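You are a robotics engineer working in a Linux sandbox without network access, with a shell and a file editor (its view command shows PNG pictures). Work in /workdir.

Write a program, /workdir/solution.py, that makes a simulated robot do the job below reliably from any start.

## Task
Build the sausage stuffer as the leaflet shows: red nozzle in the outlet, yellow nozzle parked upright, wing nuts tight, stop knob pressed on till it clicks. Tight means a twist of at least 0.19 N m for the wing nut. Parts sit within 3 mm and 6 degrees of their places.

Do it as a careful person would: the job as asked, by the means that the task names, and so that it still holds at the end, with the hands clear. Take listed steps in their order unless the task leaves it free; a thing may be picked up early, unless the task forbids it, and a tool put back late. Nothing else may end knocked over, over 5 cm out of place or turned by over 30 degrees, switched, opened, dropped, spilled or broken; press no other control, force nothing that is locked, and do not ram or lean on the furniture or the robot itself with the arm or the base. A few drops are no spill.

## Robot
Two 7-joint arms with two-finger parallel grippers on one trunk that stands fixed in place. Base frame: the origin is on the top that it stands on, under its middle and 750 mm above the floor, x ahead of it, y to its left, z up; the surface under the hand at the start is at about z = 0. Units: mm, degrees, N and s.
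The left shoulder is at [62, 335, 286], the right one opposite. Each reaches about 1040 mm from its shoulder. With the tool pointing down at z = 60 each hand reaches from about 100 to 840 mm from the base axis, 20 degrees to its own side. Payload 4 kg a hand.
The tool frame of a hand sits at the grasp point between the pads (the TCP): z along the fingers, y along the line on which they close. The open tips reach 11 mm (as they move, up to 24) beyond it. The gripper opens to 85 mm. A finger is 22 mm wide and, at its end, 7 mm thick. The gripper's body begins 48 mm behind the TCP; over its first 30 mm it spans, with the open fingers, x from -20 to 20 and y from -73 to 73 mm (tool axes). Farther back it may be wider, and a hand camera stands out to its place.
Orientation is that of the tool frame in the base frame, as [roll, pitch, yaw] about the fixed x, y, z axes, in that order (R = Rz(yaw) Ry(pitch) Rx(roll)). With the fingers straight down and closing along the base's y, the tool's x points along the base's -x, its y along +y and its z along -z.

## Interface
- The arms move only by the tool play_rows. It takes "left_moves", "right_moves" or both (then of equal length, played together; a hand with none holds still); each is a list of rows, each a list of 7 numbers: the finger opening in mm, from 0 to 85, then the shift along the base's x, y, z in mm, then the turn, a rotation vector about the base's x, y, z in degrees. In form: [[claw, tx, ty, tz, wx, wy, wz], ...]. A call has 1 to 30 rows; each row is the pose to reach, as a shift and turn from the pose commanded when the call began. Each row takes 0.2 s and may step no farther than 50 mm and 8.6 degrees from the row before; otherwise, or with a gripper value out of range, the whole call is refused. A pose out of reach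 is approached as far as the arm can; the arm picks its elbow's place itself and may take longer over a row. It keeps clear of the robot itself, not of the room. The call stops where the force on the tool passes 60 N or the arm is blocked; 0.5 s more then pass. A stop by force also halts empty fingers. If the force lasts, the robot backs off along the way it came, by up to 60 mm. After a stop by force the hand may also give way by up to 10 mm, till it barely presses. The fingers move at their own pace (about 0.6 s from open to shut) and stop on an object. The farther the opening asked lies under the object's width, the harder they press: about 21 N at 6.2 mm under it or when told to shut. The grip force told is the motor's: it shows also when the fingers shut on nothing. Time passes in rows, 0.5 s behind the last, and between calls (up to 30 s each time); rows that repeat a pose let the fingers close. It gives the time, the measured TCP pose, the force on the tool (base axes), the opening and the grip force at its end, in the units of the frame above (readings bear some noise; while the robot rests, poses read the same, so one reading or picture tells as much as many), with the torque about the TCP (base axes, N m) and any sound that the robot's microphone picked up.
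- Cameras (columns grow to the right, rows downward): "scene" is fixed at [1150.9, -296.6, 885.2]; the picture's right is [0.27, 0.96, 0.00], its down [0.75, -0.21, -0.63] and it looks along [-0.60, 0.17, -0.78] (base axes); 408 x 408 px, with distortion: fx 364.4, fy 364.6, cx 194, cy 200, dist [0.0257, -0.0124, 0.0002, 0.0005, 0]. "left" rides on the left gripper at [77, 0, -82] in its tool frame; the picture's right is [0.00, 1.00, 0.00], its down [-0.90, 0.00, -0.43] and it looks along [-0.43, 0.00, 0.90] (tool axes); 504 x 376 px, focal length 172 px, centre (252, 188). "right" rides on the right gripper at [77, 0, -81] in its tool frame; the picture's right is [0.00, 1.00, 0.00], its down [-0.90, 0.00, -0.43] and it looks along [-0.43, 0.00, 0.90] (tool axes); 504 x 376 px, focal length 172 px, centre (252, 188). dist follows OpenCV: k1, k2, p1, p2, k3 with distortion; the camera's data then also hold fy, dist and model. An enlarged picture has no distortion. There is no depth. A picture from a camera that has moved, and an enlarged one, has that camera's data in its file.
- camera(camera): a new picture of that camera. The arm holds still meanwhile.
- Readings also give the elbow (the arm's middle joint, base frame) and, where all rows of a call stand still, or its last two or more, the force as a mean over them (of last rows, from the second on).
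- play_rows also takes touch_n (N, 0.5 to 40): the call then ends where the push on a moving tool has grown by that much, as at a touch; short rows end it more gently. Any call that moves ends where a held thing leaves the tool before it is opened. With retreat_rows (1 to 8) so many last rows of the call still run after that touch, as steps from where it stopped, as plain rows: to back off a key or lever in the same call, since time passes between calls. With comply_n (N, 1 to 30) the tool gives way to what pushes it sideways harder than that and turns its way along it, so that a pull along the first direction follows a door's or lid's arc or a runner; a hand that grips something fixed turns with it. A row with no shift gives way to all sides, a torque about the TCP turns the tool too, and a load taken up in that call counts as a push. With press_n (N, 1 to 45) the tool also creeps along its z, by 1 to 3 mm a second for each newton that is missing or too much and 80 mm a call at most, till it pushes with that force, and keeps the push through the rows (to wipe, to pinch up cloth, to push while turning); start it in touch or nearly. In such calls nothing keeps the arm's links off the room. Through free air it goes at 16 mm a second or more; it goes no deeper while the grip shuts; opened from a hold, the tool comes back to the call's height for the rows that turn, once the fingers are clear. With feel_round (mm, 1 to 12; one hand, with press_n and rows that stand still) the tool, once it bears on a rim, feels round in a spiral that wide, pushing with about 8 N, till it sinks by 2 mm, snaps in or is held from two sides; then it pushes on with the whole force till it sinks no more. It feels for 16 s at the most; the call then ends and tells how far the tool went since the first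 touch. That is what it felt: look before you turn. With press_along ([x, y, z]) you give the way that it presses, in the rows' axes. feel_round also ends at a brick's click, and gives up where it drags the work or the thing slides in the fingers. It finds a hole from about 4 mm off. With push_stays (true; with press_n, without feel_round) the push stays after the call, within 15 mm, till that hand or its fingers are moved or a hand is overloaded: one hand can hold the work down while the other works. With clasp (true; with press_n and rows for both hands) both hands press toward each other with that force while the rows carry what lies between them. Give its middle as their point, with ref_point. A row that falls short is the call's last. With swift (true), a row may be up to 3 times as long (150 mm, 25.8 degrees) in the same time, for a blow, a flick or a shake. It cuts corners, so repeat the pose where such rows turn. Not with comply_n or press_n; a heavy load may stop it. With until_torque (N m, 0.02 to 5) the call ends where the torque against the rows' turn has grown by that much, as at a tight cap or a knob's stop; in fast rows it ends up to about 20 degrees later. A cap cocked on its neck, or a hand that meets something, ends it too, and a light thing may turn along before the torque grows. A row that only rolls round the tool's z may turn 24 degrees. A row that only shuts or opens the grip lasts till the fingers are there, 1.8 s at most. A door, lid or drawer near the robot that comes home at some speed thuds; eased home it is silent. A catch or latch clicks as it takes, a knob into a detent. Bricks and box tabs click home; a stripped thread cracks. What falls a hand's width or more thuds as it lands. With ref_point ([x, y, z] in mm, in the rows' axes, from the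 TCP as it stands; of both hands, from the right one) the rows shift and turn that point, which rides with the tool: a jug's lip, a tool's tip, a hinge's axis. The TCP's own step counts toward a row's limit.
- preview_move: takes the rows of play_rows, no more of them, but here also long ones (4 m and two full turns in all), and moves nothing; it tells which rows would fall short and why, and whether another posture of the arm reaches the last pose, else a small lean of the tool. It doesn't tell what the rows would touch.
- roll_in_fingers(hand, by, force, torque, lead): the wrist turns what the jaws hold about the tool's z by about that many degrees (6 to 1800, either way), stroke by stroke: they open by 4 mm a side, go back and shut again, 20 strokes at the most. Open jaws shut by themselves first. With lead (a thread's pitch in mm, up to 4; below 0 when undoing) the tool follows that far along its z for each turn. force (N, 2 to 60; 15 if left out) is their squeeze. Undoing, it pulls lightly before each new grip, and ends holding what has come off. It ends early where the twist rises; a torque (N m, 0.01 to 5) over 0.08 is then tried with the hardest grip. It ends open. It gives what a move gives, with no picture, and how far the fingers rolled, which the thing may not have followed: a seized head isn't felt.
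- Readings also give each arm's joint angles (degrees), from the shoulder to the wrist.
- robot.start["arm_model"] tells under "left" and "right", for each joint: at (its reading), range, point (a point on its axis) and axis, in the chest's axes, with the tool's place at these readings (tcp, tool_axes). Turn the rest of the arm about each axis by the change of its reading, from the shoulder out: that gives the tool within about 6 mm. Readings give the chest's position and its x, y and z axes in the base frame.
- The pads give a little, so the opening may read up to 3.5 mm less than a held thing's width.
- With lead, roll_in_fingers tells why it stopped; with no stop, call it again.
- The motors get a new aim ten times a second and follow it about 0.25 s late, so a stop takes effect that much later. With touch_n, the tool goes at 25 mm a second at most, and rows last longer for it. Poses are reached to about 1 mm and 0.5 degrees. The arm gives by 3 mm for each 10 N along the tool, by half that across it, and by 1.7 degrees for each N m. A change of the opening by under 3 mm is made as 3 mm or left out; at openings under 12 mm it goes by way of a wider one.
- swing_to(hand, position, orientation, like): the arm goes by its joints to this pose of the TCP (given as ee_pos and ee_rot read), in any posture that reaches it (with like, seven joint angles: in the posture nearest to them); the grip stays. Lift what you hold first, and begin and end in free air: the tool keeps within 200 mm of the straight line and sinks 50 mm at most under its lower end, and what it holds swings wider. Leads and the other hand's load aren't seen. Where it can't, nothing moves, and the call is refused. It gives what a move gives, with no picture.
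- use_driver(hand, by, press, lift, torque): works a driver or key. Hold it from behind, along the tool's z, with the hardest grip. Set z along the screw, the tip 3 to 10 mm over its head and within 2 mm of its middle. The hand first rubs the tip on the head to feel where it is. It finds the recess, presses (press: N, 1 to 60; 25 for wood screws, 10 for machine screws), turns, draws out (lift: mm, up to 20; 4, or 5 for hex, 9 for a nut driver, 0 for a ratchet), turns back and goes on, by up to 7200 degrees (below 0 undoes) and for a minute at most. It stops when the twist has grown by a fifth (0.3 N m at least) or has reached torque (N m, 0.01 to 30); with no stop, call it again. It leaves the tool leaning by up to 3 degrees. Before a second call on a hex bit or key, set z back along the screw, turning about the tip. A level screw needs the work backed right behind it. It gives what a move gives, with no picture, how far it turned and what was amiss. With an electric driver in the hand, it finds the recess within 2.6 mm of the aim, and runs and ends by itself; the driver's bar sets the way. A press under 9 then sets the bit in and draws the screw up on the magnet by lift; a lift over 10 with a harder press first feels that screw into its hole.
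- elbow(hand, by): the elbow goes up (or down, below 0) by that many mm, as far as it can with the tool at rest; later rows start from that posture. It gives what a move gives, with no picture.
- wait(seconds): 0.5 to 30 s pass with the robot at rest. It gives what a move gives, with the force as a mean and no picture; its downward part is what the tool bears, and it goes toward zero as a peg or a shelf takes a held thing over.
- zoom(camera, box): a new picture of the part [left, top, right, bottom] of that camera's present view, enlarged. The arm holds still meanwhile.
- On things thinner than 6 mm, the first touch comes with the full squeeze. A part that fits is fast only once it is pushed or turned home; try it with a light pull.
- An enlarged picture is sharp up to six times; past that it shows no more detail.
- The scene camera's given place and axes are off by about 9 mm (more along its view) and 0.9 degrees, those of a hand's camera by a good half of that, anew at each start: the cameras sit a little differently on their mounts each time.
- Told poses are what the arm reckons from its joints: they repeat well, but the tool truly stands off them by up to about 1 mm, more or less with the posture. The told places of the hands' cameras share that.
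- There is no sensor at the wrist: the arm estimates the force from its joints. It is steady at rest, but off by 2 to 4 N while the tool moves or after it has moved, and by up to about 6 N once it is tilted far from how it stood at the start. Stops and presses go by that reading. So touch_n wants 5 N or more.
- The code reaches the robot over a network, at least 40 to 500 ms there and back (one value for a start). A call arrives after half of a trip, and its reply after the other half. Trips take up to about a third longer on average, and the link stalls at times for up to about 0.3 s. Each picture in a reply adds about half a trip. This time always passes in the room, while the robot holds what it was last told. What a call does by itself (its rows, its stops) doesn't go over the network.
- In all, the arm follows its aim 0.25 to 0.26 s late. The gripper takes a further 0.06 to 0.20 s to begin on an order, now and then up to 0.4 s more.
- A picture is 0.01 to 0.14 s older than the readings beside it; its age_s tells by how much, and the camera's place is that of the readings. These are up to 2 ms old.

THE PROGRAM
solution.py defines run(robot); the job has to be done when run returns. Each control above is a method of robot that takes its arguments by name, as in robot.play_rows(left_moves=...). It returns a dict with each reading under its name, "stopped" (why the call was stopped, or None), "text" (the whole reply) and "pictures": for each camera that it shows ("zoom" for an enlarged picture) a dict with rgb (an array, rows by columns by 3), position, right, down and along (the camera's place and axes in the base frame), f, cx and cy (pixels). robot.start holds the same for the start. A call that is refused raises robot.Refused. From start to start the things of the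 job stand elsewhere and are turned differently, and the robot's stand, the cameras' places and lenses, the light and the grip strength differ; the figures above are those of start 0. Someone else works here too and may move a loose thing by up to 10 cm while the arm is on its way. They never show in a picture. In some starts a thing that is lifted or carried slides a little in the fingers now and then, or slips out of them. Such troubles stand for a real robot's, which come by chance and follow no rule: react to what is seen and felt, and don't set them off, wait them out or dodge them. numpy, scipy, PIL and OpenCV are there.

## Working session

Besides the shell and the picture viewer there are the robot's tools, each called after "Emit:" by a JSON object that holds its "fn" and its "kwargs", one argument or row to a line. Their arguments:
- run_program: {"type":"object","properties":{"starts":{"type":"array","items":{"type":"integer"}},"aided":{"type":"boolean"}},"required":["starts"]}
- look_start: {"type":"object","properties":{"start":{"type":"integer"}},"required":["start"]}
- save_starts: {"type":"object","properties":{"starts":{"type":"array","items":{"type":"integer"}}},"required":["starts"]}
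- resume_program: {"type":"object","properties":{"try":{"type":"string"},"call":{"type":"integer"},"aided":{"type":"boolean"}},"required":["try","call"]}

Start 0 reads:
clock: 0.0
left_ee_pos: [366.9, 84.0, 356.2]
left_ee_rot: [180.0, 0.0, -179.9]
left_wrist_force: [0.0, 0.0, 0.0]
left_torque: [0.0, 0.0, 0.0]
left_width: 85.2
left_gripper_force: 0.1
left_joint angles: [24.7, 12.0, -17.6, 84.5, 3.7, 84.1, 137.6]
left_elbow: [140.1, 299.0, 697.9]
right_ee_pos: [375.9, -264.7, 337.0]
right_ee_rot: [-179.9, -0.1, -180.0]
right_wrist_force: [0.0, 0.0, 0.0]
right_torque: [0.0, 0.0, 0.0]
right_width: 85.2
right_gripper_force: 0.1
right_joint angles: [120.4, -30.7, 74.5, 100.6, 29.5, 88.7, 130.9]
right_elbow: [175.1, -505.9, 651.0]
chest position: [-0.0, 0.1, 285.9]
chest axes: [[1.0, 0.0004, 0.0], [-0.0004, 1.0, 0.0], [0.0, 0.0, 1.0]]
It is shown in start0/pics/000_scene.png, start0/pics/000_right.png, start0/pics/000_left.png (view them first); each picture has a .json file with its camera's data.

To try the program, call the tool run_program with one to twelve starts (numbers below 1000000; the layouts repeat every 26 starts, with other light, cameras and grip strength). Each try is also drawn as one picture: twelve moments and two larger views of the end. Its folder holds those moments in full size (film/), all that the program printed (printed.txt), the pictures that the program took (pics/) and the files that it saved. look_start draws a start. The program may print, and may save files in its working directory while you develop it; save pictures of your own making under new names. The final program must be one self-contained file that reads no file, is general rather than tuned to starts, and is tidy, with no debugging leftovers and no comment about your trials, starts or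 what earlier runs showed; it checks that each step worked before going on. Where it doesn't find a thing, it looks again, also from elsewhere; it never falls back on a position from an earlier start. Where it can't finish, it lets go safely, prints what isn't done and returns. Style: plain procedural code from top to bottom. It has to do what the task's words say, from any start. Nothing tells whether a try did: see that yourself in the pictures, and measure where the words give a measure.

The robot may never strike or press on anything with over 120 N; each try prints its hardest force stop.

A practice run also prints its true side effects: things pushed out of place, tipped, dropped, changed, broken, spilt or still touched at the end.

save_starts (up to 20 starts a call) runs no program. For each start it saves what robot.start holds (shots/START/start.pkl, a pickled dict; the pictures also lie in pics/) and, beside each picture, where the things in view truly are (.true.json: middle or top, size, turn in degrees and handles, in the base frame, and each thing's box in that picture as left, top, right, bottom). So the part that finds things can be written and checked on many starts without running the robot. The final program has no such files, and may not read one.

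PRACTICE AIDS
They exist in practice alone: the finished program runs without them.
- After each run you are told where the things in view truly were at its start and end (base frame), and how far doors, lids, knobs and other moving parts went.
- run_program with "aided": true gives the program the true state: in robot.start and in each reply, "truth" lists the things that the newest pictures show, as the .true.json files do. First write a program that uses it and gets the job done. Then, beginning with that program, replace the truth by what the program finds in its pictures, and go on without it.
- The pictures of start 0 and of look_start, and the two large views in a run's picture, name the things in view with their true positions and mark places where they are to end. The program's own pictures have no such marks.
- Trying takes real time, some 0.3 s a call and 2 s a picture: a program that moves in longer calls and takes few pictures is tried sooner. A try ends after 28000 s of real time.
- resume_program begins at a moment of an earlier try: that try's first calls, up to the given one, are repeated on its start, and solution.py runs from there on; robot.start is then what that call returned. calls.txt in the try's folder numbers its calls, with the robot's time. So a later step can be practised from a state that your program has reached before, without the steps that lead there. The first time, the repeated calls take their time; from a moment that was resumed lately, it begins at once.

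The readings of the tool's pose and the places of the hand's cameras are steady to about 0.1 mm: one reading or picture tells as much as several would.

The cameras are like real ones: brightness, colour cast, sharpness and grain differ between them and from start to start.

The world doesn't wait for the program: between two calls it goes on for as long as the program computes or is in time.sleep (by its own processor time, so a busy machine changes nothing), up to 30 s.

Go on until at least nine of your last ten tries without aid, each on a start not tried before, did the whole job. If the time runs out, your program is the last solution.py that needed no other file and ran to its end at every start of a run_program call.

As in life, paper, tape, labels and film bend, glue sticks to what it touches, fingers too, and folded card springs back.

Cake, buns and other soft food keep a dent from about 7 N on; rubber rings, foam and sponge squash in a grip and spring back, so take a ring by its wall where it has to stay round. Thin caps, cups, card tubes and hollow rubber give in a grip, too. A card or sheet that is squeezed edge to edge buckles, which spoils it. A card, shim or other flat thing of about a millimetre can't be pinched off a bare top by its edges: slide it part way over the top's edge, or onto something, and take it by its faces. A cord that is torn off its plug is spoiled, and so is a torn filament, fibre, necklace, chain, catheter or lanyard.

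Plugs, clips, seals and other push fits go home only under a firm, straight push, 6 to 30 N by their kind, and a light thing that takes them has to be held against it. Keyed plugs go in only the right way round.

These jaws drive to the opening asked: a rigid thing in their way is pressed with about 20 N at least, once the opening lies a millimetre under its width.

```bash
cd /workdir; ls -laR . | head -50; cat start0/pics/*.json; nproc; free -g; python3 -V; pip list 2>/dev/null
```

```text
.:
total 16
drwxr-xr-x  4 agent agent 4096 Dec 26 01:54 .
drwxr-xr-x 22 root  root  4096 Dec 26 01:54 ..
drwxr-xr-x  2 agent agent 4096 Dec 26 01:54 pics
drwxr-xr-x  3 agent agent 4096 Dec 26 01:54 start0

./pics:
total 8
drwxr-xr-x 2 agent agent 4096 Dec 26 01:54 .
drwxr-xr-x 4 agent agent 4096 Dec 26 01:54 ..

./start0:
total 12
drwxr-xr-x 3 agent agent 4096 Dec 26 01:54 .
drwxr-xr-x 4 agent agent 4096 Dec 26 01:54 ..
drwxr-xr-x 2 agent agent 4096 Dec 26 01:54 pics

./start0/pics:
total 888
drwxr-xr-x 2 agent agent   4096 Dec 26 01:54 .
drwxr-xr-x 3 agent agent   4096 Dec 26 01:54 ..
-rw-r--r-- 1 agent agent    189 Jan  1  1970 000_left.json
-rw-r--r-- 1 agent agent 321181 Jan  1  1970 000_left.png
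-rw-r--r-- 1 agent agent    193 Jan  1  1970 000_right.json
-rw-r--r-- 1 agent agent 262572 Jan  1  1970 000_right.png
-rw-r--r-- 1 agent agent    274 Jan  1  1970 000_scene.json
-rw-r--r-- 1 agent agent 296833 Jan  1  1970 000_scene.png
{"position": [290.1, 84.5, 437.4], "right": [-0.0005, 1.0, 0.0004], "down": [0.903, 0.0002, 0.4298], "along": [0.4298, 0.0006, -0.903], "f": 171.6, "cx": 252.0, "cy": 188.0, "age_s": 0.044}{"position": [299.3, -264.2, 418.0], "right": [0.0014, 1.0, -0.0013], "down": [0.9033, -0.0007, 0.429], "along": [0.429, -0.0019, -0.9033], "f": 171.6, "cx": 252.0, "cy": 188.0, "age_s": 0.045}{"position": [1150.9, -296.6, 885.2], "right": [0.2679, 0.9634, 0.0], "down": [0.7499, -0.2086, -0.6278], "along": [-0.6048, 0.1682, -0.7784], "f": 364.4, "cx": 194.0, "cy": 200.0, "fy": 364.6, "dist": [0.0257, -0.0124, 0.0002, 0.0005, 0], "model": "radial", "age_s": 0.039}2
               total        used        free      shared  buff/cache   available
Mem:               3           0           3           0           0           3
Swap:              0           0           0
Python 3.13.15
```

View /workdir/start0/pics/000_scene.png

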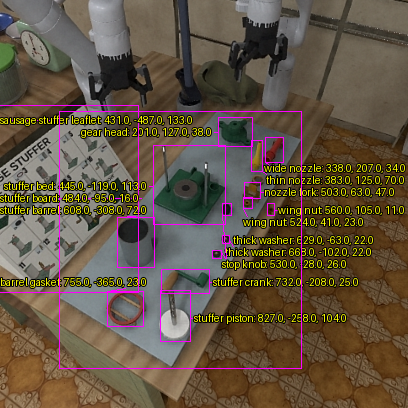

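View /workdir/start0/pics/000_right.png

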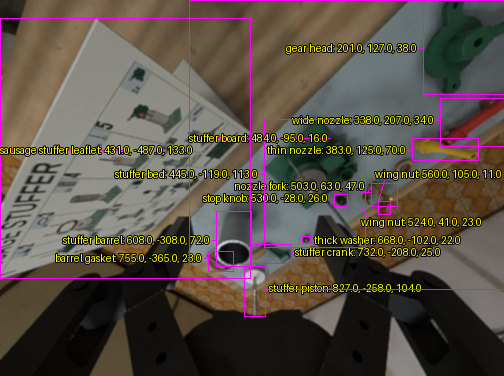

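View /workdir/start0/pics/000_left.png

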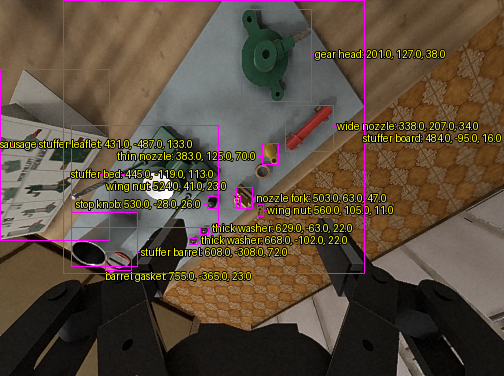

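Emit:
{"fn": "save_starts", "kwargs": {
  "starts": [0,1,2,3,4,5,6,7,8,9,10,11,12]
}}

```text
shots/0: start.pkl, pics/000_scene.true.json, pics/000_right.true.json, pics/000_left.true.json
shots/1: start.pkl, pics/000_scene.true.json, pics/000_right.true.json, pics/000_left.true.json
shots/2: start.pkl, pics/000_scene.true.json, pics/000_right.true.json, pics/000_left.true.json
shots/3: start.pkl, pics/000_scene.true.json, pics/000_right.true.json, pics/000_left.true.json
shots/4: start.pkl, pics/000_scene.true.json, pics/000_right.true.json, pics/000_left.true.json
shots/5: start.pkl, pics/000_scene.true.json, pics/000_right.true.json, pics/000_left.true.json
shots/6: start.pkl, pics/000_scene.true.json, pics/000_right.true.json, pics/000_left.true.json
shots/7: start.pkl, pics/000_scene.true.json, pics/000_right.true.json, pics/000_left.true.json
shots/8: start.pkl, pics/000_scene.true.json, pics/000_right.true.json, pics/000_left.true.json
shots/9: start.pkl, pics/000_scene.true.json, pics/000_right.true.json, pics/000_left.true.json
shots/10: start.pkl, pics/000_scene.true.json, pics/000_right.true.json, pics/000_left.true.json
shots/11: start.pkl, pics/000_scene.true.json, pics/000_right.true.json, pics/000_left.true.json
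shots/12: start.pkl, pics/000_scene.true.json, pics/000_right.true.json, pics/000_left.true.json
```

```bash
cd /workdir; ls; ls shots/0 shots/0/pics; cat shots/0/pics/*scene*.true.json; python3 -c "
import pickle
d=pickle.load(open('shots/0/start.pkl','rb'))
for k,v in d.items():
    if k!='pictures': print(k, v)
"; python3 -c "import cv2, scipy, numpy; print(cv2.__version__, scipy.__version__, numpy.__version__)"; python3 -c "import matplotlib"; python3 -c "import mujoco"; python3 -c "import torch";  python3 -c "import sklearn"; which gcc g++ cc
```

```text
pics
shots
start0
shots/0:
pics
start.pkl

shots/0/pics:
000_left.json
000_left.png
000_left.true.json
000_right.json
000_right.png
000_right.true.json
000_scene.json
000_scene.png
000_scene.true.json
{"time_s": 0.0, "things": [{"name": "barrel gasket", "centre": [755.0, -365.0, 23.0], "size": [86.0, 86.0, 6.0], "yaw": 135.0, "tilt": 0, "foot_top_z": [20.0, 26.0], "box": [107, 291, 143, 326]}, {"name": "stuffer barrel", "centre": [608.0, -308.0, 72.0], "size": [80.0, 80.0, 120.0], "yaw": 51.0, "tilt": 0, "foot_top_z": [12.0, 132.0], "box": [117, 217, 154, 267]}, {"name": "stuffer piston", "centre": [827.0, -258.0, 104.0], "size": [73.0, 73.0, 184.0], "yaw": -54.0, "tilt": 0, "foot_top_z": [12.0, 196.0], "box": [160, 290, 190, 341]}, {"name": "gear head", "centre": [201.0, 127.0, 38.0], "size": [132.0, 158.0, 52.0], "yaw": -64.0, "tilt": 0, "foot_top_z": [12.0, 64.0], "box": [218, 117, 252, 146]}, {"name": "thick washer", "centre": [668.0, -102.0, 22.0], "size": [23.0, 23.0, 4.0], "yaw": 135.0, "tilt": 0, "foot_top_z": [20.0, 24.0], "box": [212, 250, 221, 258]}, {"name": "thick washer", "centre": [629.0, -63.0, 22.0], "size": [23.0, 23.0, 4.0], "yaw": 135.0, "tilt": 0, "foot_top_z": [20.0, 24.0], "box": [222, 235,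 229, 243]}, {"name": "stuffer crank", "centre": [732.0, -208.0, 25.0], "size": [89.0, 26.0, 96.0], "yaw": 135.0, "tilt": 90, "foot_top_z": [11.0, 38.0], "box": [161, 269, 209, 293]}, {"name": "wide nozzle", "centre": [338.0, 207.0, 34.0], "size": [33.0, 33.0, 115.0], "yaw": 169.0, "tilt": 90, "foot_top_z": [17.0, 50.0], "box": [265, 137, 283, 162]}, {"name": "thin nozzle", "centre": [383.0, 125.0, 70.0], "size": [33.0, 33.0, 115.0], "yaw": 131.0, "tilt": 0, "foot_top_z": [12.0, 127.0], "box": [251, 140, 262, 171]}, {"name": "nozzle fork", "centre": [503.0, 63.0, 47.0], "size": [4.0, 48.0, 70.0], "yaw": 135.0, "tilt": 3, "foot_top_z": [12.0, 82.0], "box": [244, 182, 260, 198]}, {"name": "wing nut", "centre": [524.0, 41.0, 23.0], "size": [18.0, 38.0, 21.0], "yaw": 111.0, "tilt": 0, "foot_top_z": [12.0, 33.0], "box": [243, 197, 252, 208]}, {"name": "wing nut", "centre": [560.0, 105.0, 11.0], "size": [18.0, 38.0, 21.0], "yaw": 77.0, "tilt": 0, "foot_top_z": [0.0, 21.0], "box": [267, 203, 274, 215]}, {"name": "stop knob", "centre": [530.0, -28.0, 26.0], "size": [26.0, 26.0, 27.0], "yaw": -12.0, "tilt": 0, "foot_top_z": [12.0, 39.0], "box": [222, 203, 231, 215]}, {"name": "stuffer bed", "centre": [445.0, -119.0, 113.0], "size": [162.0, 170.0, 201.0], "yaw": 135.0, "tilt": 0, "foot_top_z": [12.0, 213.0], "box": [153, 145, 225, 224]}, {"name": "sausage stuffer leaflet", "centre": [431.0, -487.0, 133.0], "size": [420.0, 193.0, 265.0], "yaw": 133.0, "tilt": 0, "foot_top_z": [0.0, 265.0], "box": [-22, 105, 138, 292]}, {"name": "stuffer board", "centre": [484.0, -95.0, 16.0], "size": [880.0, 340.0, 32.0], "yaw": 135.0, "tilt": 0, "foot_top_z": [0.0, 32.0], "box": [59, 111, 301, 368]}]}stopped None
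text clock: 0.0
left_ee_pos: [366.9, 84.0, 356.2]
left_ee_rot: [180.0, 0.0, -179.9]
left_wrist_force: [0.0, 0.0, 0.0]
left_torque: [0.0, 0.0, 0.0]
left_width: 85.2
left_gripper_force: 0.1
left_joint angles: [24.7, 12.0, -17.6, 84.5, 3.7, 84.1, 137.6]
left_elbow: [140.1, 299.0, 697.9]
right_ee_pos: [375.9, -264.7, 337.0]
right_ee_rot: [-179.9, -0.1, -180.0]
right_wrist_force: [0.0, 0.0, 0.0]
right_torque: [0.0, 0.0, 0.0]
right_width: 85.2
right_gripper_force: 0.1
right_joint angles: [120.4, -30.7, 74.5, 100.6, 29.5, 88.7, 130.9]
right_elbow: [175.1, -505.9, 651.0]
chest position: [-0.0, 0.1, 285.9]
chest axes: [[1.0, 0.0004, 0.0], [-0.0004, 1.0, 0.0], [0.0, 0.0, 1.0]]
clock 0.0
left_ee_pos [366.9, 84.0, 356.2]
left_ee_rot [180.0, 0.0, -179.9]
left_wrist_force [0.0, 0.0, 0.0]
left_torque [0.0, 0.0, 0.0]
left_width 85.2
left_gripper_force 0.1
left_joint angles [24.7, 12.0, -17.6, 84.5, 3.7, 84.1, 137.6]
left_elbow [140.1, 299.0, 697.9]
right_ee_pos [375.9, -264.7, 337.0]
right_ee_rot [-179.9, -0.1, -180.0]
right_wrist_force [0.0, 0.0, 0.0]
right_torque [0.0, 0.0, 0.0]
right_width 85.2
right_gripper_force 0.1
right_joint angles [120.4, -30.7, 74.5, 100.6, 29.5, 88.7, 130.9]
right_elbow [175.1, -505.9, 651.0]
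chest position [-0.0, 0.1, 285.9]
chest axes [[1.0, 0.0004, 0.0], [-0.0004, 1.0, 0.0], [0.0, 0.0, 1.0]]
arm_model {'left': {'at': [24.67, 12.0, -17.64, 84.5, 3.65, 84.08, 137.63], 'range': [[-175.0, 175.0], [-126.0, 126.0], [-175.0, 175.0], [2.0, 145.0], [-175.0, 175.0], [-117.0, 117.0], [-175.0, 175.0]], 'point': [[60.0, 330.0, -128.3], [62.2, 334.9, 0.0], [104.7, 322.4, 205.8], [140.2, 299.4, 412.0], [289.2, 155.1, 390.8], [367.0, 84.1, 379.9], [366.9, 84.0, 212.4]], 'axis': [[0.0, 0.0, -1.0], [0.4173, 0.9088, 0.0], [0.189, -0.0868, 0.9781], [0.667, 0.7424, -0.063], [0.7355, -0.6696, -0.1035], [0.6733, 0.7394, 0.0003], [0.0, 0.0005, -1.0]], 'slides': [False, False, False, False, False, False, False], 'tcp': [366.9, 84.1, 70.4], 'tool_axes': [[-1.0, -0.0009, 0.0], [-0.0009, 1.0, 0.0005], [0.0, 0.0005, -1.0]]}, 'right': {'at': [120.37, -30.68, 74.48, 100.58, 29.46, 88.73, 130.91], 'range': [[-175.0, 175.0], [-126.0, 126.0], [-175.0, 175.0], [2.0, 145.0], [-175.0, 175.0], [-117.0, 117.0], [-175.0, 175.0]], 'point': [[60.0, -330.0, -128.3], [64.6, -327.3, 0.0], [124.4, -416.7, 181.0], [174.6, -505.6, 365.0], [307.0, -344.6, 363.2], [376.3, -264.5, 360.7], [376.0, -264.6, 193.3]], 'axis': [[0.0, 0.0, 1.0], [-0.8628, -0.5056, 0.0], [-0.258, 0.4403, -0.86], [-0.6499, 0.5796, 0.4917], [-0.6554, -0.7549, 0.0237], [-0.7551, 0.6556, 0.0], [0.001, 0.0011, 1.0]], 'slides': [False, False, False, False, False, False, False], 'tcp': [375.9, -264.7, 51.2], 'tool_axes': [[-1.0, 0.0008, 0.001], [0.0008, 1.0, -0.0011], [-0.001, -0.0011, -1.0]]}}
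4.12.0 1.16.1 2.3.5Traceback (most recent call last):
  File "<string>", line 1, in <module>
    import matplotlib
ModuleNotFoundError: No module named 'matplotlib'
Traceback (most recent call last):
  File "<string>", line 1, in <module>
    import torch
ModuleNotFoundError: No module named 'torch'
Traceback (most recent call last):
  File "<string>", line 1, in <module>
    import sklearn
ModuleNotFoundError: No module named 'sklearn'
which: no gcc in (/usr/local/sbin:/usr/local/bin:/usr/sbin:/usr/bin:/sbin:/bin)
which: no g++ in (/usr/local/sbin:/usr/local/bin:/usr/sbin:/usr/bin:/sbin:/bin)
which: no cc in (/usr/local/sbin:/usr/local/bin:/usr/sbin:/usr/bin:/sbin:/bin)
```

```bash
cd /workdir; cat > solution.py <<'E'
import numpy as np
from PIL import Image
def run(robot):
    n=0
    for box in [[0,100,140,300],[0,120,70,190],[40,120,110,190],[0,170,70,240],[50,170,120,240],[0,220,70,290],[150,140,230,230],[215,110,290,180],[210,175,280,245],[100,210,215,345]]:
        r=robot.zoom(camera="scene",box=box)
        p=r["pictures"]["zoom"]
        print(box,p["rgb"].shape,{k:v for k,v in p.items() if k!="rgb"})
    print(r["text"])
    r=robot.zoom(camera="right",box=[0,10,250,290])
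    r=robot.zoom(camera="left",box=[220,0,340,120])
E
```

```text
(no output)
```

Emit:
{"fn": "run_program", "kwargs": {
  "starts": [0]
}}

```text
start 0: the program ran to its end; ended at 4 s after 12 calls; force stops 0; side effects: none; picture: runs/002_start0/film.png
truly, at the start (base frame, mm): barrel gasket middle [755.0, -365.0, 23.0], turned 135.0 degrees; stuffer barrel middle [608.0, -308.0, 72.0], turned 51.0 degrees; stuffer piston middle [827.0, -258.0, 104.0], turned -54.0 degrees; gear head middle [201.0, 127.0, 38.0], turned -64.0 degrees; thick washer middle [668.0, -102.0, 22.0], turned 135.0 degrees; thick washer middle [629.0, -63.0, 22.0], turned 135.0 degrees; stuffer crank middle [732.0, -208.0, 25.0], turned 135.0 degrees; wide nozzle middle [338.0, 207.0, 34.0], turned 169.0 degrees; thin nozzle middle [383.0, 125.0, 70.0], turned 131.0 degrees; nozzle fork middle [503.0, 63.0, 47.0], turned 135.0 degrees; wing nut middle [524.0, 41.0, 23.0], turned 111.0 degrees; wing nut middle [560.0, 105.0, 11.0], turned 77.0 degrees; stop knob middle [530.0, -28.0, 26.0], turned -12.0 degrees; stuffer bed middle [445.0, -119.0, 113.0], turned 135.0 degrees; sausage stuffer leaflet middle [431.0, -487.0, 133.0], turned 133.0 degrees; stuffer board middle [484.0, -95.0, 16.0], turned 135.0 degrees
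truly, at the end (base frame, mm): barrel gasket middle [755.0, -365.0, 23.0], turned 135.0 degrees; stuffer barrel middle [608.0, -308.0, 72.0], turned 51.0 degrees; stuffer piston middle [827.0, -258.0, 104.0], turned -54.0 degrees; gear head middle [201.0, 127.0, 38.0], turned -64.0 degrees; thick washer middle [668.0, -102.0, 22.0], turned 135.0 degrees; thick washer middle [629.0, -63.0, 22.0], turned 135.0 degrees; stuffer crank middle [732.0, -208.0, 25.0], turned 135.0 degrees; wide nozzle middle [338.0, 207.0, 34.0], turned 169.0 degrees; thin nozzle middle [383.0, 125.0, 70.0], turned 131.0 degrees; nozzle fork middle [503.0, 63.0, 47.0], turned 135.0 degrees; wing nut middle [524.0, 41.0, 23.0], turned 111.0 degrees; wing nut middle [560.0, 105.0, 11.0], turned 77.0 degrees; stop knob middle [530.0, -28.0, 26.0], turned -12.0 degrees; stuffer bed middle [445.0, -119.0, 113.0], turned 135.0 degrees; sausage stuffer leaflet middle [431.0, -487.0, 133.0], turned 133.0 degrees; stuffer board middle [484.0, -95.0, 16.0], turned 135.0 degrees
4]), 'f': 745.3, 'cx': 439.1, 'cy': 203.9, 'age_s': 0.036}
[0, 120, 70, 190] (408, 408, 3) {'position': array([1150.9, -296.6,  885.2]), 'right': array([0.2679, 0.9634, 0.    ]), 'down': array([ 0.7499, -0.2086, -0.6278]), 'along': array([-0.6048,  0.1682, -0.7784]), 'f': 2132.8, 'cx': 1130.1, 'cy': 466.3, 'age_s': 0.05}
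[40, 120, 110, 190] (408, 408, 3) {'position': array([1150.9, -296.6,  885.2]), 'right': array([0.2679, 0.9634, 0.    ]), 'down': array([ 0.7499, -0.2086, -0.6278]), 'along': array([-0.6048,  0.1682, -0.7784]), 'f': 2130.2, 'cx': 897.3, 'cy': 466.2, 'age_s': 0.027}
[0, 170, 70, 240] (408, 408, 3) {'position': array([1150.9, -296.6,  885.2]), 'right': array([0.2679, 0.9634, 0.    ]), 'down': array([ 0.7499, -0.2086, -0.6278]), 'along': array([-0.6048,  0.1682, -0.7784]), 'f': 2130.2, 'cx': 1129.2, 'cy': 175.0, 'age_s': 0.031}
[50, 170, 120, 240] (408, 408, 3) {'position': array([1150.9, -296.6,  885.2]), 'right': array([0.2679, 0.9634, 0.    ]), 'down': array([ 0.7499, -0.2086, -0.6278]), 'along': array([-0.6048,  0.1682, -0.7784]), 'f': 2127.7, 'cx': 838.7, 'cy': 174.7, 'age_s': 0.022}
[0, 220, 70, 290] (408, 408, 3) {'position': array([1150.9, -296.6,  885.2]), 'right': array([0.2679, 0.9634, 0.    ]), 'down': array([ 0.7499, -0.2086, -0.6278]), 'along': array([-0.6048,  0.1682, -0.7784]), 'f': 2132.8, 'cx': 1130.1, 'cy': -116.4, 'age_s': 0.026}
[150, 140, 230, 230] (408, 408, 3) {'position': array([1150.9, -296.6,  885.2]), 'right': array([0.2679, 0.9634, 0.    ]), 'down': array([ 0.7499, -0.2086, -0.6278]), 'along': array([-0.6048,  0.1682, -0.7784]), 'f': 1654.9, 'cx': 222.0, 'cy': 271.9, 'age_s': 0.027}
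[215, 110, 290, 180] (408, 408, 3) {'position': array([1150.9, -296.6,  885.2]), 'right': array([0.2679, 0.9634, 0.    ]), 'down': array([ 0.7499, -0.2086, -0.6278]), 'along': array([-0.6048,  0.1682, -0.7784]), 'f': 1986.9, 'cx': -114.5, 'cy': 503.3, 'age_s': 0.031}
[210, 175, 280, 245] (408, 408, 3) {'position': array([1150.9, -296.6,  885.2]), 'right': array([0.2679, 0.9634, 0.    ]), 'down': array([ 0.7499, -0.2086, -0.6278]), 'along': array([-0.6048,  0.1682, -0.7784]), 'f': 2125.1, 'cx': -93.0, 'cy': 145.6, 'age_s': 0.019}
[100, 210, 215, 345] (408, 408, 3) {'position': array([1150.9, -296.6,  885.2]), 'right': array([0.2679, 0.9634, 0.    ]), 'down': array([ 0.7499, -0.2086, -0.6278]), 'along': array([-0.6048,  0.1682, -0.7784]), 'f': 1106.3, 'cx': 314.6, 'cy': -30.4, 'age_s': 0.02}
3.04 times; it has an f, cx and cy of its own
```

Emit:
{"fn": "save_starts", "kwargs": {
  "starts": [13,14,15,16,17,18,19,20,21,22,23,24,25]
}}

```text
shots/13: start.pkl, pics/000_scene.true.json, pics/000_right.true.json, pics/000_left.true.json
shots/14: start.pkl, pics/000_scene.true.json, pics/000_right.true.json, pics/000_left.true.json
shots/15: start.pkl, pics/000_scene.true.json, pics/000_right.true.json, pics/000_left.true.json
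shots/16: start.pkl, pics/000_scene.true.json, pics/000_right.true.json, pics/000_left.true.json
shots/17: start.pkl, pics/000_scene.true.json, pics/000_right.true.json, pics/000_left.true.json
shots/18: start.pkl, pics/000_scene.true.json, pics/000_right.true.json, pics/000_left.true.json
shots/19: start.pkl, pics/000_scene.true.json, pics/000_right.true.json, pics/000_left.true.json
shots/20: start.pkl, pics/000_scene.true.json, pics/000_right.true.json, pics/000_left.true.json
shots/21: start.pkl, pics/000_scene.true.json, pics/000_right.true.json, pics/000_left.true.json
shots/22: start.pkl, pics/000_scene.true.json, pics/000_right.true.json, pics/000_left.true.json
shots/23: start.pkl, pics/000_scene.true.json, pics/000_right.true.json, pics/000_left.true.json
shots/24: start.pkl, pics/000_scene.true.json, pics/000_right.true.json, pics/000_left.true.json
shots/25: start.pkl, pics/000_scene.true.json, pics/000_right.true.json, pics/000_left.true.json
```

```bash
cd /workdir; ls runs/002_start0 runs/002_start0/*/; cat > mont.py <<'E'
import sys
from PIL import Image
def mont(files,out,cols=3,scale=1.0):
    ims=[Image.open(f).convert('RGB') if isinstance(f,str) else Image.fromarray(f) for f in files]
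    ims=[i.resize((int(i.width*scale),int(i.height*scale)),Image.LANCZOS) if scale!=1 else i for i in ims]
    w=max(i.width for i in ims);h=max(i.height for i in ims)
    rows=(len(ims)+cols-1)//cols
    M=Image.new('RGB',(w*cols,h*rows))
    for k,i in enumerate(ims): M.paste(i,((k%cols)*w,(k//cols)*h))
    M.save(out)
if __name__=='__main__':
    mont(sys.argv[4:],sys.argv[1],int(sys.argv[2]),float(sys.argv[3]))
E
python3 mont.py /tmp/a.png 3 1 $(ls runs/002_start0/pics/*zoom*.png | head -6); python3 mont.py /tmp/b.png 3 1 $(ls runs/002_start0/pics/*zoom*.png | tail -6)
```

```text
runs/002_start0:
calls.txt
film
film.png
pics
printed.txt
solution.py

runs/002_start0/film/:
00_0s.png
01_0s.png
02_0s.png
03_0s.png
04_0s.png
05_0s.png
06_4s.png
07_4s.png
08_4s.png
09_4s.png
10_4s.png
11_4s.png

runs/002_start0/pics/:
000_left.json
000_left.png
000_right.json
000_right.png
000_scene.json
000_scene.png
001_zoom.json
001_zoom.png
002_zoom.json
002_zoom.png
003_zoom.json
003_zoom.png
004_zoom.json
004_zoom.png
005_zoom.json
005_zoom.png
006_zoom.json
006_zoom.png
007_zoom.json
007_zoom.png
008_zoom.json
008_zoom.png
009_zoom.json
009_zoom.png
010_zoom.json
010_zoom.png
011_zoom.json
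011_zoom.png
012_zoom.json
012_zoom.png
```

View /tmp/a.png

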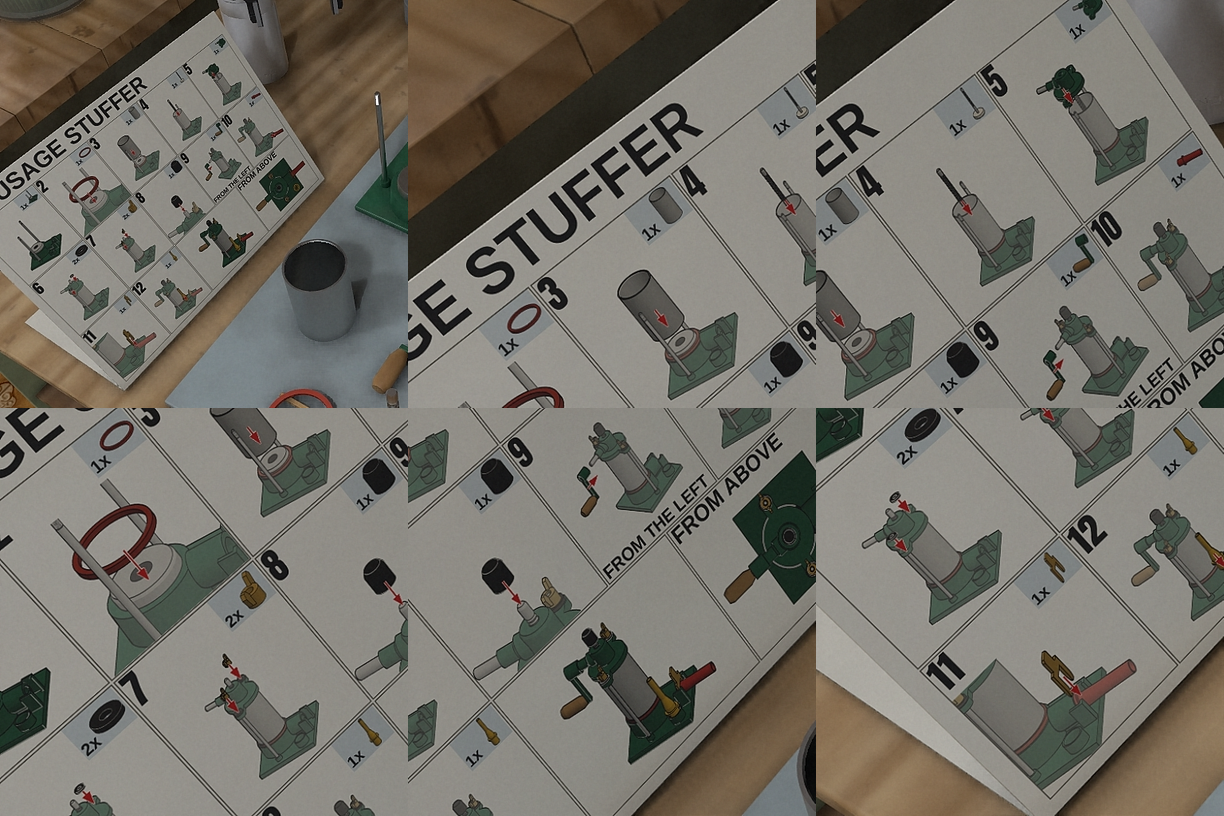

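View /tmp/b.png

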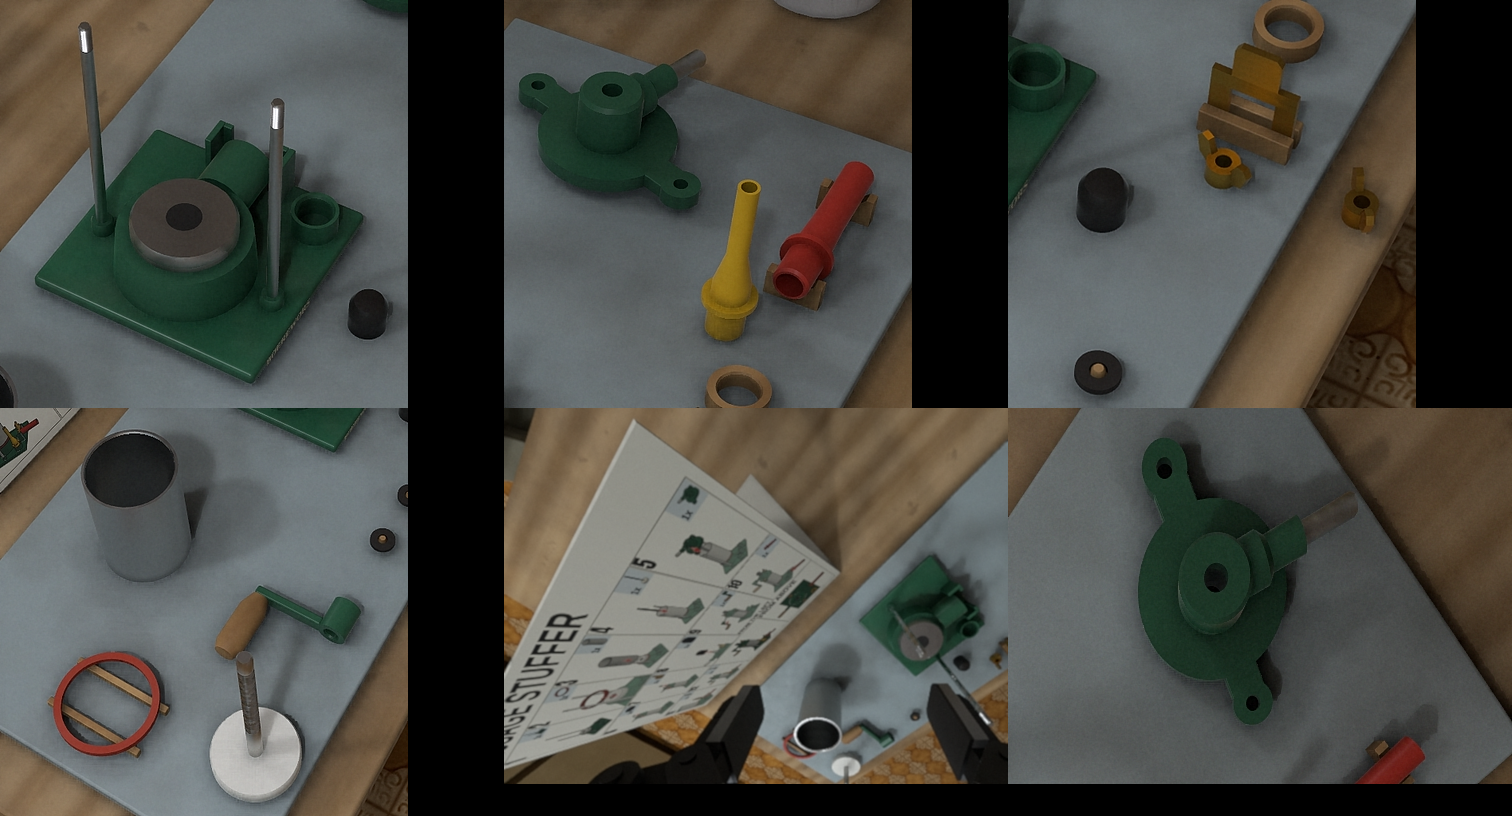

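```bash
cd /workdir; python3 - <<'E'
import json,numpy as np,pickle
for s in range(26):
    T={}
    for c in ['scene','left','right']:
        for t in json.load(open(f'shots/{s}/pics/000_{c}.true.json'))['things']:
            T[(t['name'],tuple(t['centre']))]=t
    T=list(T.values())
    b=[t for t in T if t['name']=='stuffer board'][0]
    bed=[t for t in T if t['name']=='stuffer bed'][0]
    lf=[t for t in T if 'leaflet' in t['name']]
    d=pickle.load(open(f'shots/{s}/start.pkl','rb'))
    print(s,len(T),'board',b['centre'],b['yaw'],b['size'],'bed',bed['centre'][:2],bed['yaw'],'leaf',[(l['centre'][:2],l['yaw']) for l in lf],'cam',d['pictures']['scene']['position'].round(),d['pictures']['scene']['rgb'].shape,d['pictures']['left']['rgb'].shape, d['pictures']['left']['f'],d['chest position'])
E
python3 mont.py /tmp/a.png 4 1 $(for i in 1 2 3 4 5 6 7 8 9 10 11 12; do echo shots/$i/pics/000_scene.png; done)
```

```text
0 16 board [484.0, -95.0, 16.0] 135.0 [880.0, 340.0, 32.0] bed [445.0, -119.0] 135.0 leaf [([431.0, -487.0], 133.0)] cam [1151. -297.  885.] (408, 408, 3) (376, 504, 3) 171.6 [-0.0, 0.1, 285.9]
1 16 board [449.0, 11.0, 16.0] 135.0 [880.0, 340.0, 32.0] bed [409.0, -13.0] 135.0 leaf [([402.0, -383.0], 128.0)] cam [1181. -316.  784.] (408, 408, 3) (376, 504, 3) 171.6 [-0.2, -0.1, 285.9]
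2 16 board [484.0, -25.0, 16.0] 135.0 [880.0, 340.0, 32.0] bed [445.0, -49.0] 135.0 leaf [([467.0, -412.0], 136.0)] cam [1228.   18.  880.] (408, 408, 3) (376, 504, 3) 171.6 [0.1, 0.1, 285.8]
3 16 board [484.0, 46.0, 16.0] 135.0 [880.0, 340.0, 32.0] bed [445.0, 22.0] 135.0 leaf [([446.0, -333.0], 138.0)] cam [1135. -254.  838.] (408, 408, 3) (376, 504, 3) 171.6 [-0.0, -0.0, 285.9]
4 16 board [484.0, -25.0, 16.0] 135.0 [880.0, 340.0, 32.0] bed [445.0, -49.0] 135.0 leaf [([444.0, -422.0], 130.0)] cam [1371.  -61.  708.] (408, 408, 3) (376, 504, 3) 171.6 [0.2, 0.2, 285.8]
5 16 board [484.0, -95.0, 16.0] 135.0 [880.0, 340.0, 32.0] bed [445.0, -119.0] 135.0 leaf [([461.0, -468.0], 135.0)] cam [1345. -472.  722.] (408, 408, 3) (376, 504, 3) 171.6 [-0.1, -0.0, 285.9]
6 16 board [484.0, -25.0, 16.0] 135.0 [880.0, 340.0, 32.0] bed [445.0, -49.0] 135.0 leaf [([466.0, -406.0], 138.0)] cam [1245. -376.  683.] (408, 408, 3) (376, 504, 3) 171.6 [-0.1, 0.1, 285.8]
7 16 board [520.0, -60.0, 16.0] 135.0 [880.0, 340.0, 32.0] bed [480.0, -84.0] 135.0 leaf [([451.0, -442.0], 134.0)] cam [1202. -218.  908.] (408, 408, 3) (376, 504, 3) 171.6 [-0.0, -0.2, 285.7]
8 16 board [484.0, -25.0, 16.0] 135.0 [880.0, 340.0, 32.0] bed [445.0, -49.0] 135.0 leaf [([468.0, -394.0], 136.0)] cam [1216. -410.  702.] (408, 408, 3) (376, 504, 3) 171.6 [0.1, -0.1, 285.8]
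9 16 board [484.0, -25.0, 16.0] 135.0 [880.0, 340.0, 32.0] bed [445.0, -49.0] 135.0 leaf [([427.0, -398.0], 134.0)] cam [1666.  -62.  820.] (408, 408, 3) (376, 504, 3) 171.6 [-0.1, -0.0, 285.9]
10 16 board [484.0, 46.0, 16.0] 135.0 [880.0, 340.0, 32.0] bed [445.0, 22.0] 135.0 leaf [([426.0, -333.0], 133.0)] cam [1112.  -97.  957.] (408, 408, 3) (376, 504, 3) 171.6 [-0.0, -0.2, 285.7]
11 16 board [520.0, -131.0, 16.0] 135.0 [880.0, 340.0, 32.0] bed [480.0, -155.0] 135.0 leaf [([456.0, -492.0], 127.0)] cam [1246. -611.  705.] (408, 408, 3) (376, 504, 3) 171.6 [0.2, -0.1, 285.8]
12 16 board [484.0, 46.0, 16.0] 135.0 [880.0, 340.0, 32.0] bed [445.0, 22.0] 135.0 leaf [([471.0, -321.0], 135.0)] cam [502. 766. 876.] (408, 408, 3) (376, 504, 3) 171.6 [-0.0, 0.1, 286.0]
13 16 board [484.0, -166.0, 16.0] 135.0 [880.0, 340.0, 32.0] bed [445.0, -190.0] 135.0 leaf [([417.0, -532.0], 134.0)] cam [1315. -129.  710.] (408, 408, 3) (376, 504, 3) 171.6 [-0.1, 0.1, 285.9]
14 16 board [484.0, 46.0, 16.0] 135.0 [880.0, 340.0, 32.0] bed [445.0, 22.0] 135.0 leaf [([454.0, -331.0], 140.0)] cam [1623. -126.  926.] (408, 408, 3) (376, 504, 3) 171.6 [-0.1, -0.2, 285.9]
15 16 board [484.0, 46.0, 16.0] 135.0 [880.0, 340.0, 32.0] bed [445.0, 22.0] 135.0 leaf [([428.0, -310.0], 129.0)] cam [1321. -282. 1206.] (408, 408, 3) (376, 504, 3) 171.6 [-0.1, 0.0, 285.8]
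16 16 board [484.0, -25.0, 16.0] 135.0 [880.0, 340.0, 32.0] bed [445.0, -49.0] 135.0 leaf [([445.0, -423.0], 135.0)] cam [1538. -185. 1569.] (408, 408, 3) (376, 504, 3) 171.6 [-0.1, -0.2, 285.9]
17 16 board [484.0, -95.0, 16.0] 135.0 [880.0, 340.0, 32.0] bed [445.0, -119.0] 135.0 leaf [([413.0, -463.0], 129.0)] cam [1095. -344.  911.] (408, 408, 3) (376, 504, 3) 171.6 [0.0, -0.1, 285.8]
18 16 board [449.0, 11.0, 16.0] 135.0 [880.0, 340.0, 32.0] bed [409.0, -13.0] 135.0 leaf [([399.0, -344.0], 134.0)] cam [1558. -250.  862.] (408, 408, 3) (376, 504, 3) 171.6 [-0.1, -0.1, 285.9]
19 16 board [449.0, 11.0, 16.0] 135.0 [880.0, 340.0, 32.0] bed [409.0, -13.0] 135.0 leaf [([402.0, -357.0], 137.0)] cam [1014. -256.  923.] (408, 408, 3) (376, 504, 3) 171.6 [-0.1, -0.0, 285.9]
20 16 board [484.0, -25.0, 16.0] 135.0 [880.0, 340.0, 32.0] bed [445.0, -49.0] 135.0 leaf [([438.0, -396.0], 133.0)] cam [1462. -387. 1046.] (408, 408, 3) (376, 504, 3) 171.6 [0.0, -0.0, 286.0]
21 16 board [484.0, 46.0, 16.0] 135.0 [880.0, 340.0, 32.0] bed [445.0, 22.0] 135.0 leaf [([440.0, -332.0], 132.0)] cam [1174. -178.  831.] (408, 408, 3) (376, 504, 3) 171.6 [0.1, 0.2, 286.0]
22 16 board [449.0, -60.0, 16.0] 135.0 [880.0, 340.0, 32.0] bed [409.0, -84.0] 135.0 leaf [([406.0, -456.0], 126.0)] cam [1404. -387. 1086.] (408, 408, 3) (376, 504, 3) 171.6 [-0.1, -0.1, 285.8]
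23 16 board [449.0, 11.0, 16.0] 135.0 [880.0, 340.0, 32.0] bed [409.0, -13.0] 135.0 leaf [([415.0, -379.0], 129.0)] cam [342. 850. 672.] (408, 408, 3) (376, 504, 3) 171.6 [-0.0, -0.1, 285.9]
24 16 board [484.0, -95.0, 16.0] 135.0 [880.0, 340.0, 32.0] bed [445.0, -119.0] 135.0 leaf [([431.0, -466.0], 136.0)] cam [1236. -314.  762.] (408, 408, 3) (376, 504, 3) 171.6 [0.0, 0.0, 285.6]
25 16 board [484.0, -25.0, 16.0] 135.0 [880.0, 340.0, 32.0] bed [445.0, -49.0] 135.0 leaf [([430.0, -419.0], 134.0)] cam [1098. -407.  855.] (408, 408, 3) (376, 504, 3) 171.6 [-0.1, 0.0, 286.0]
```

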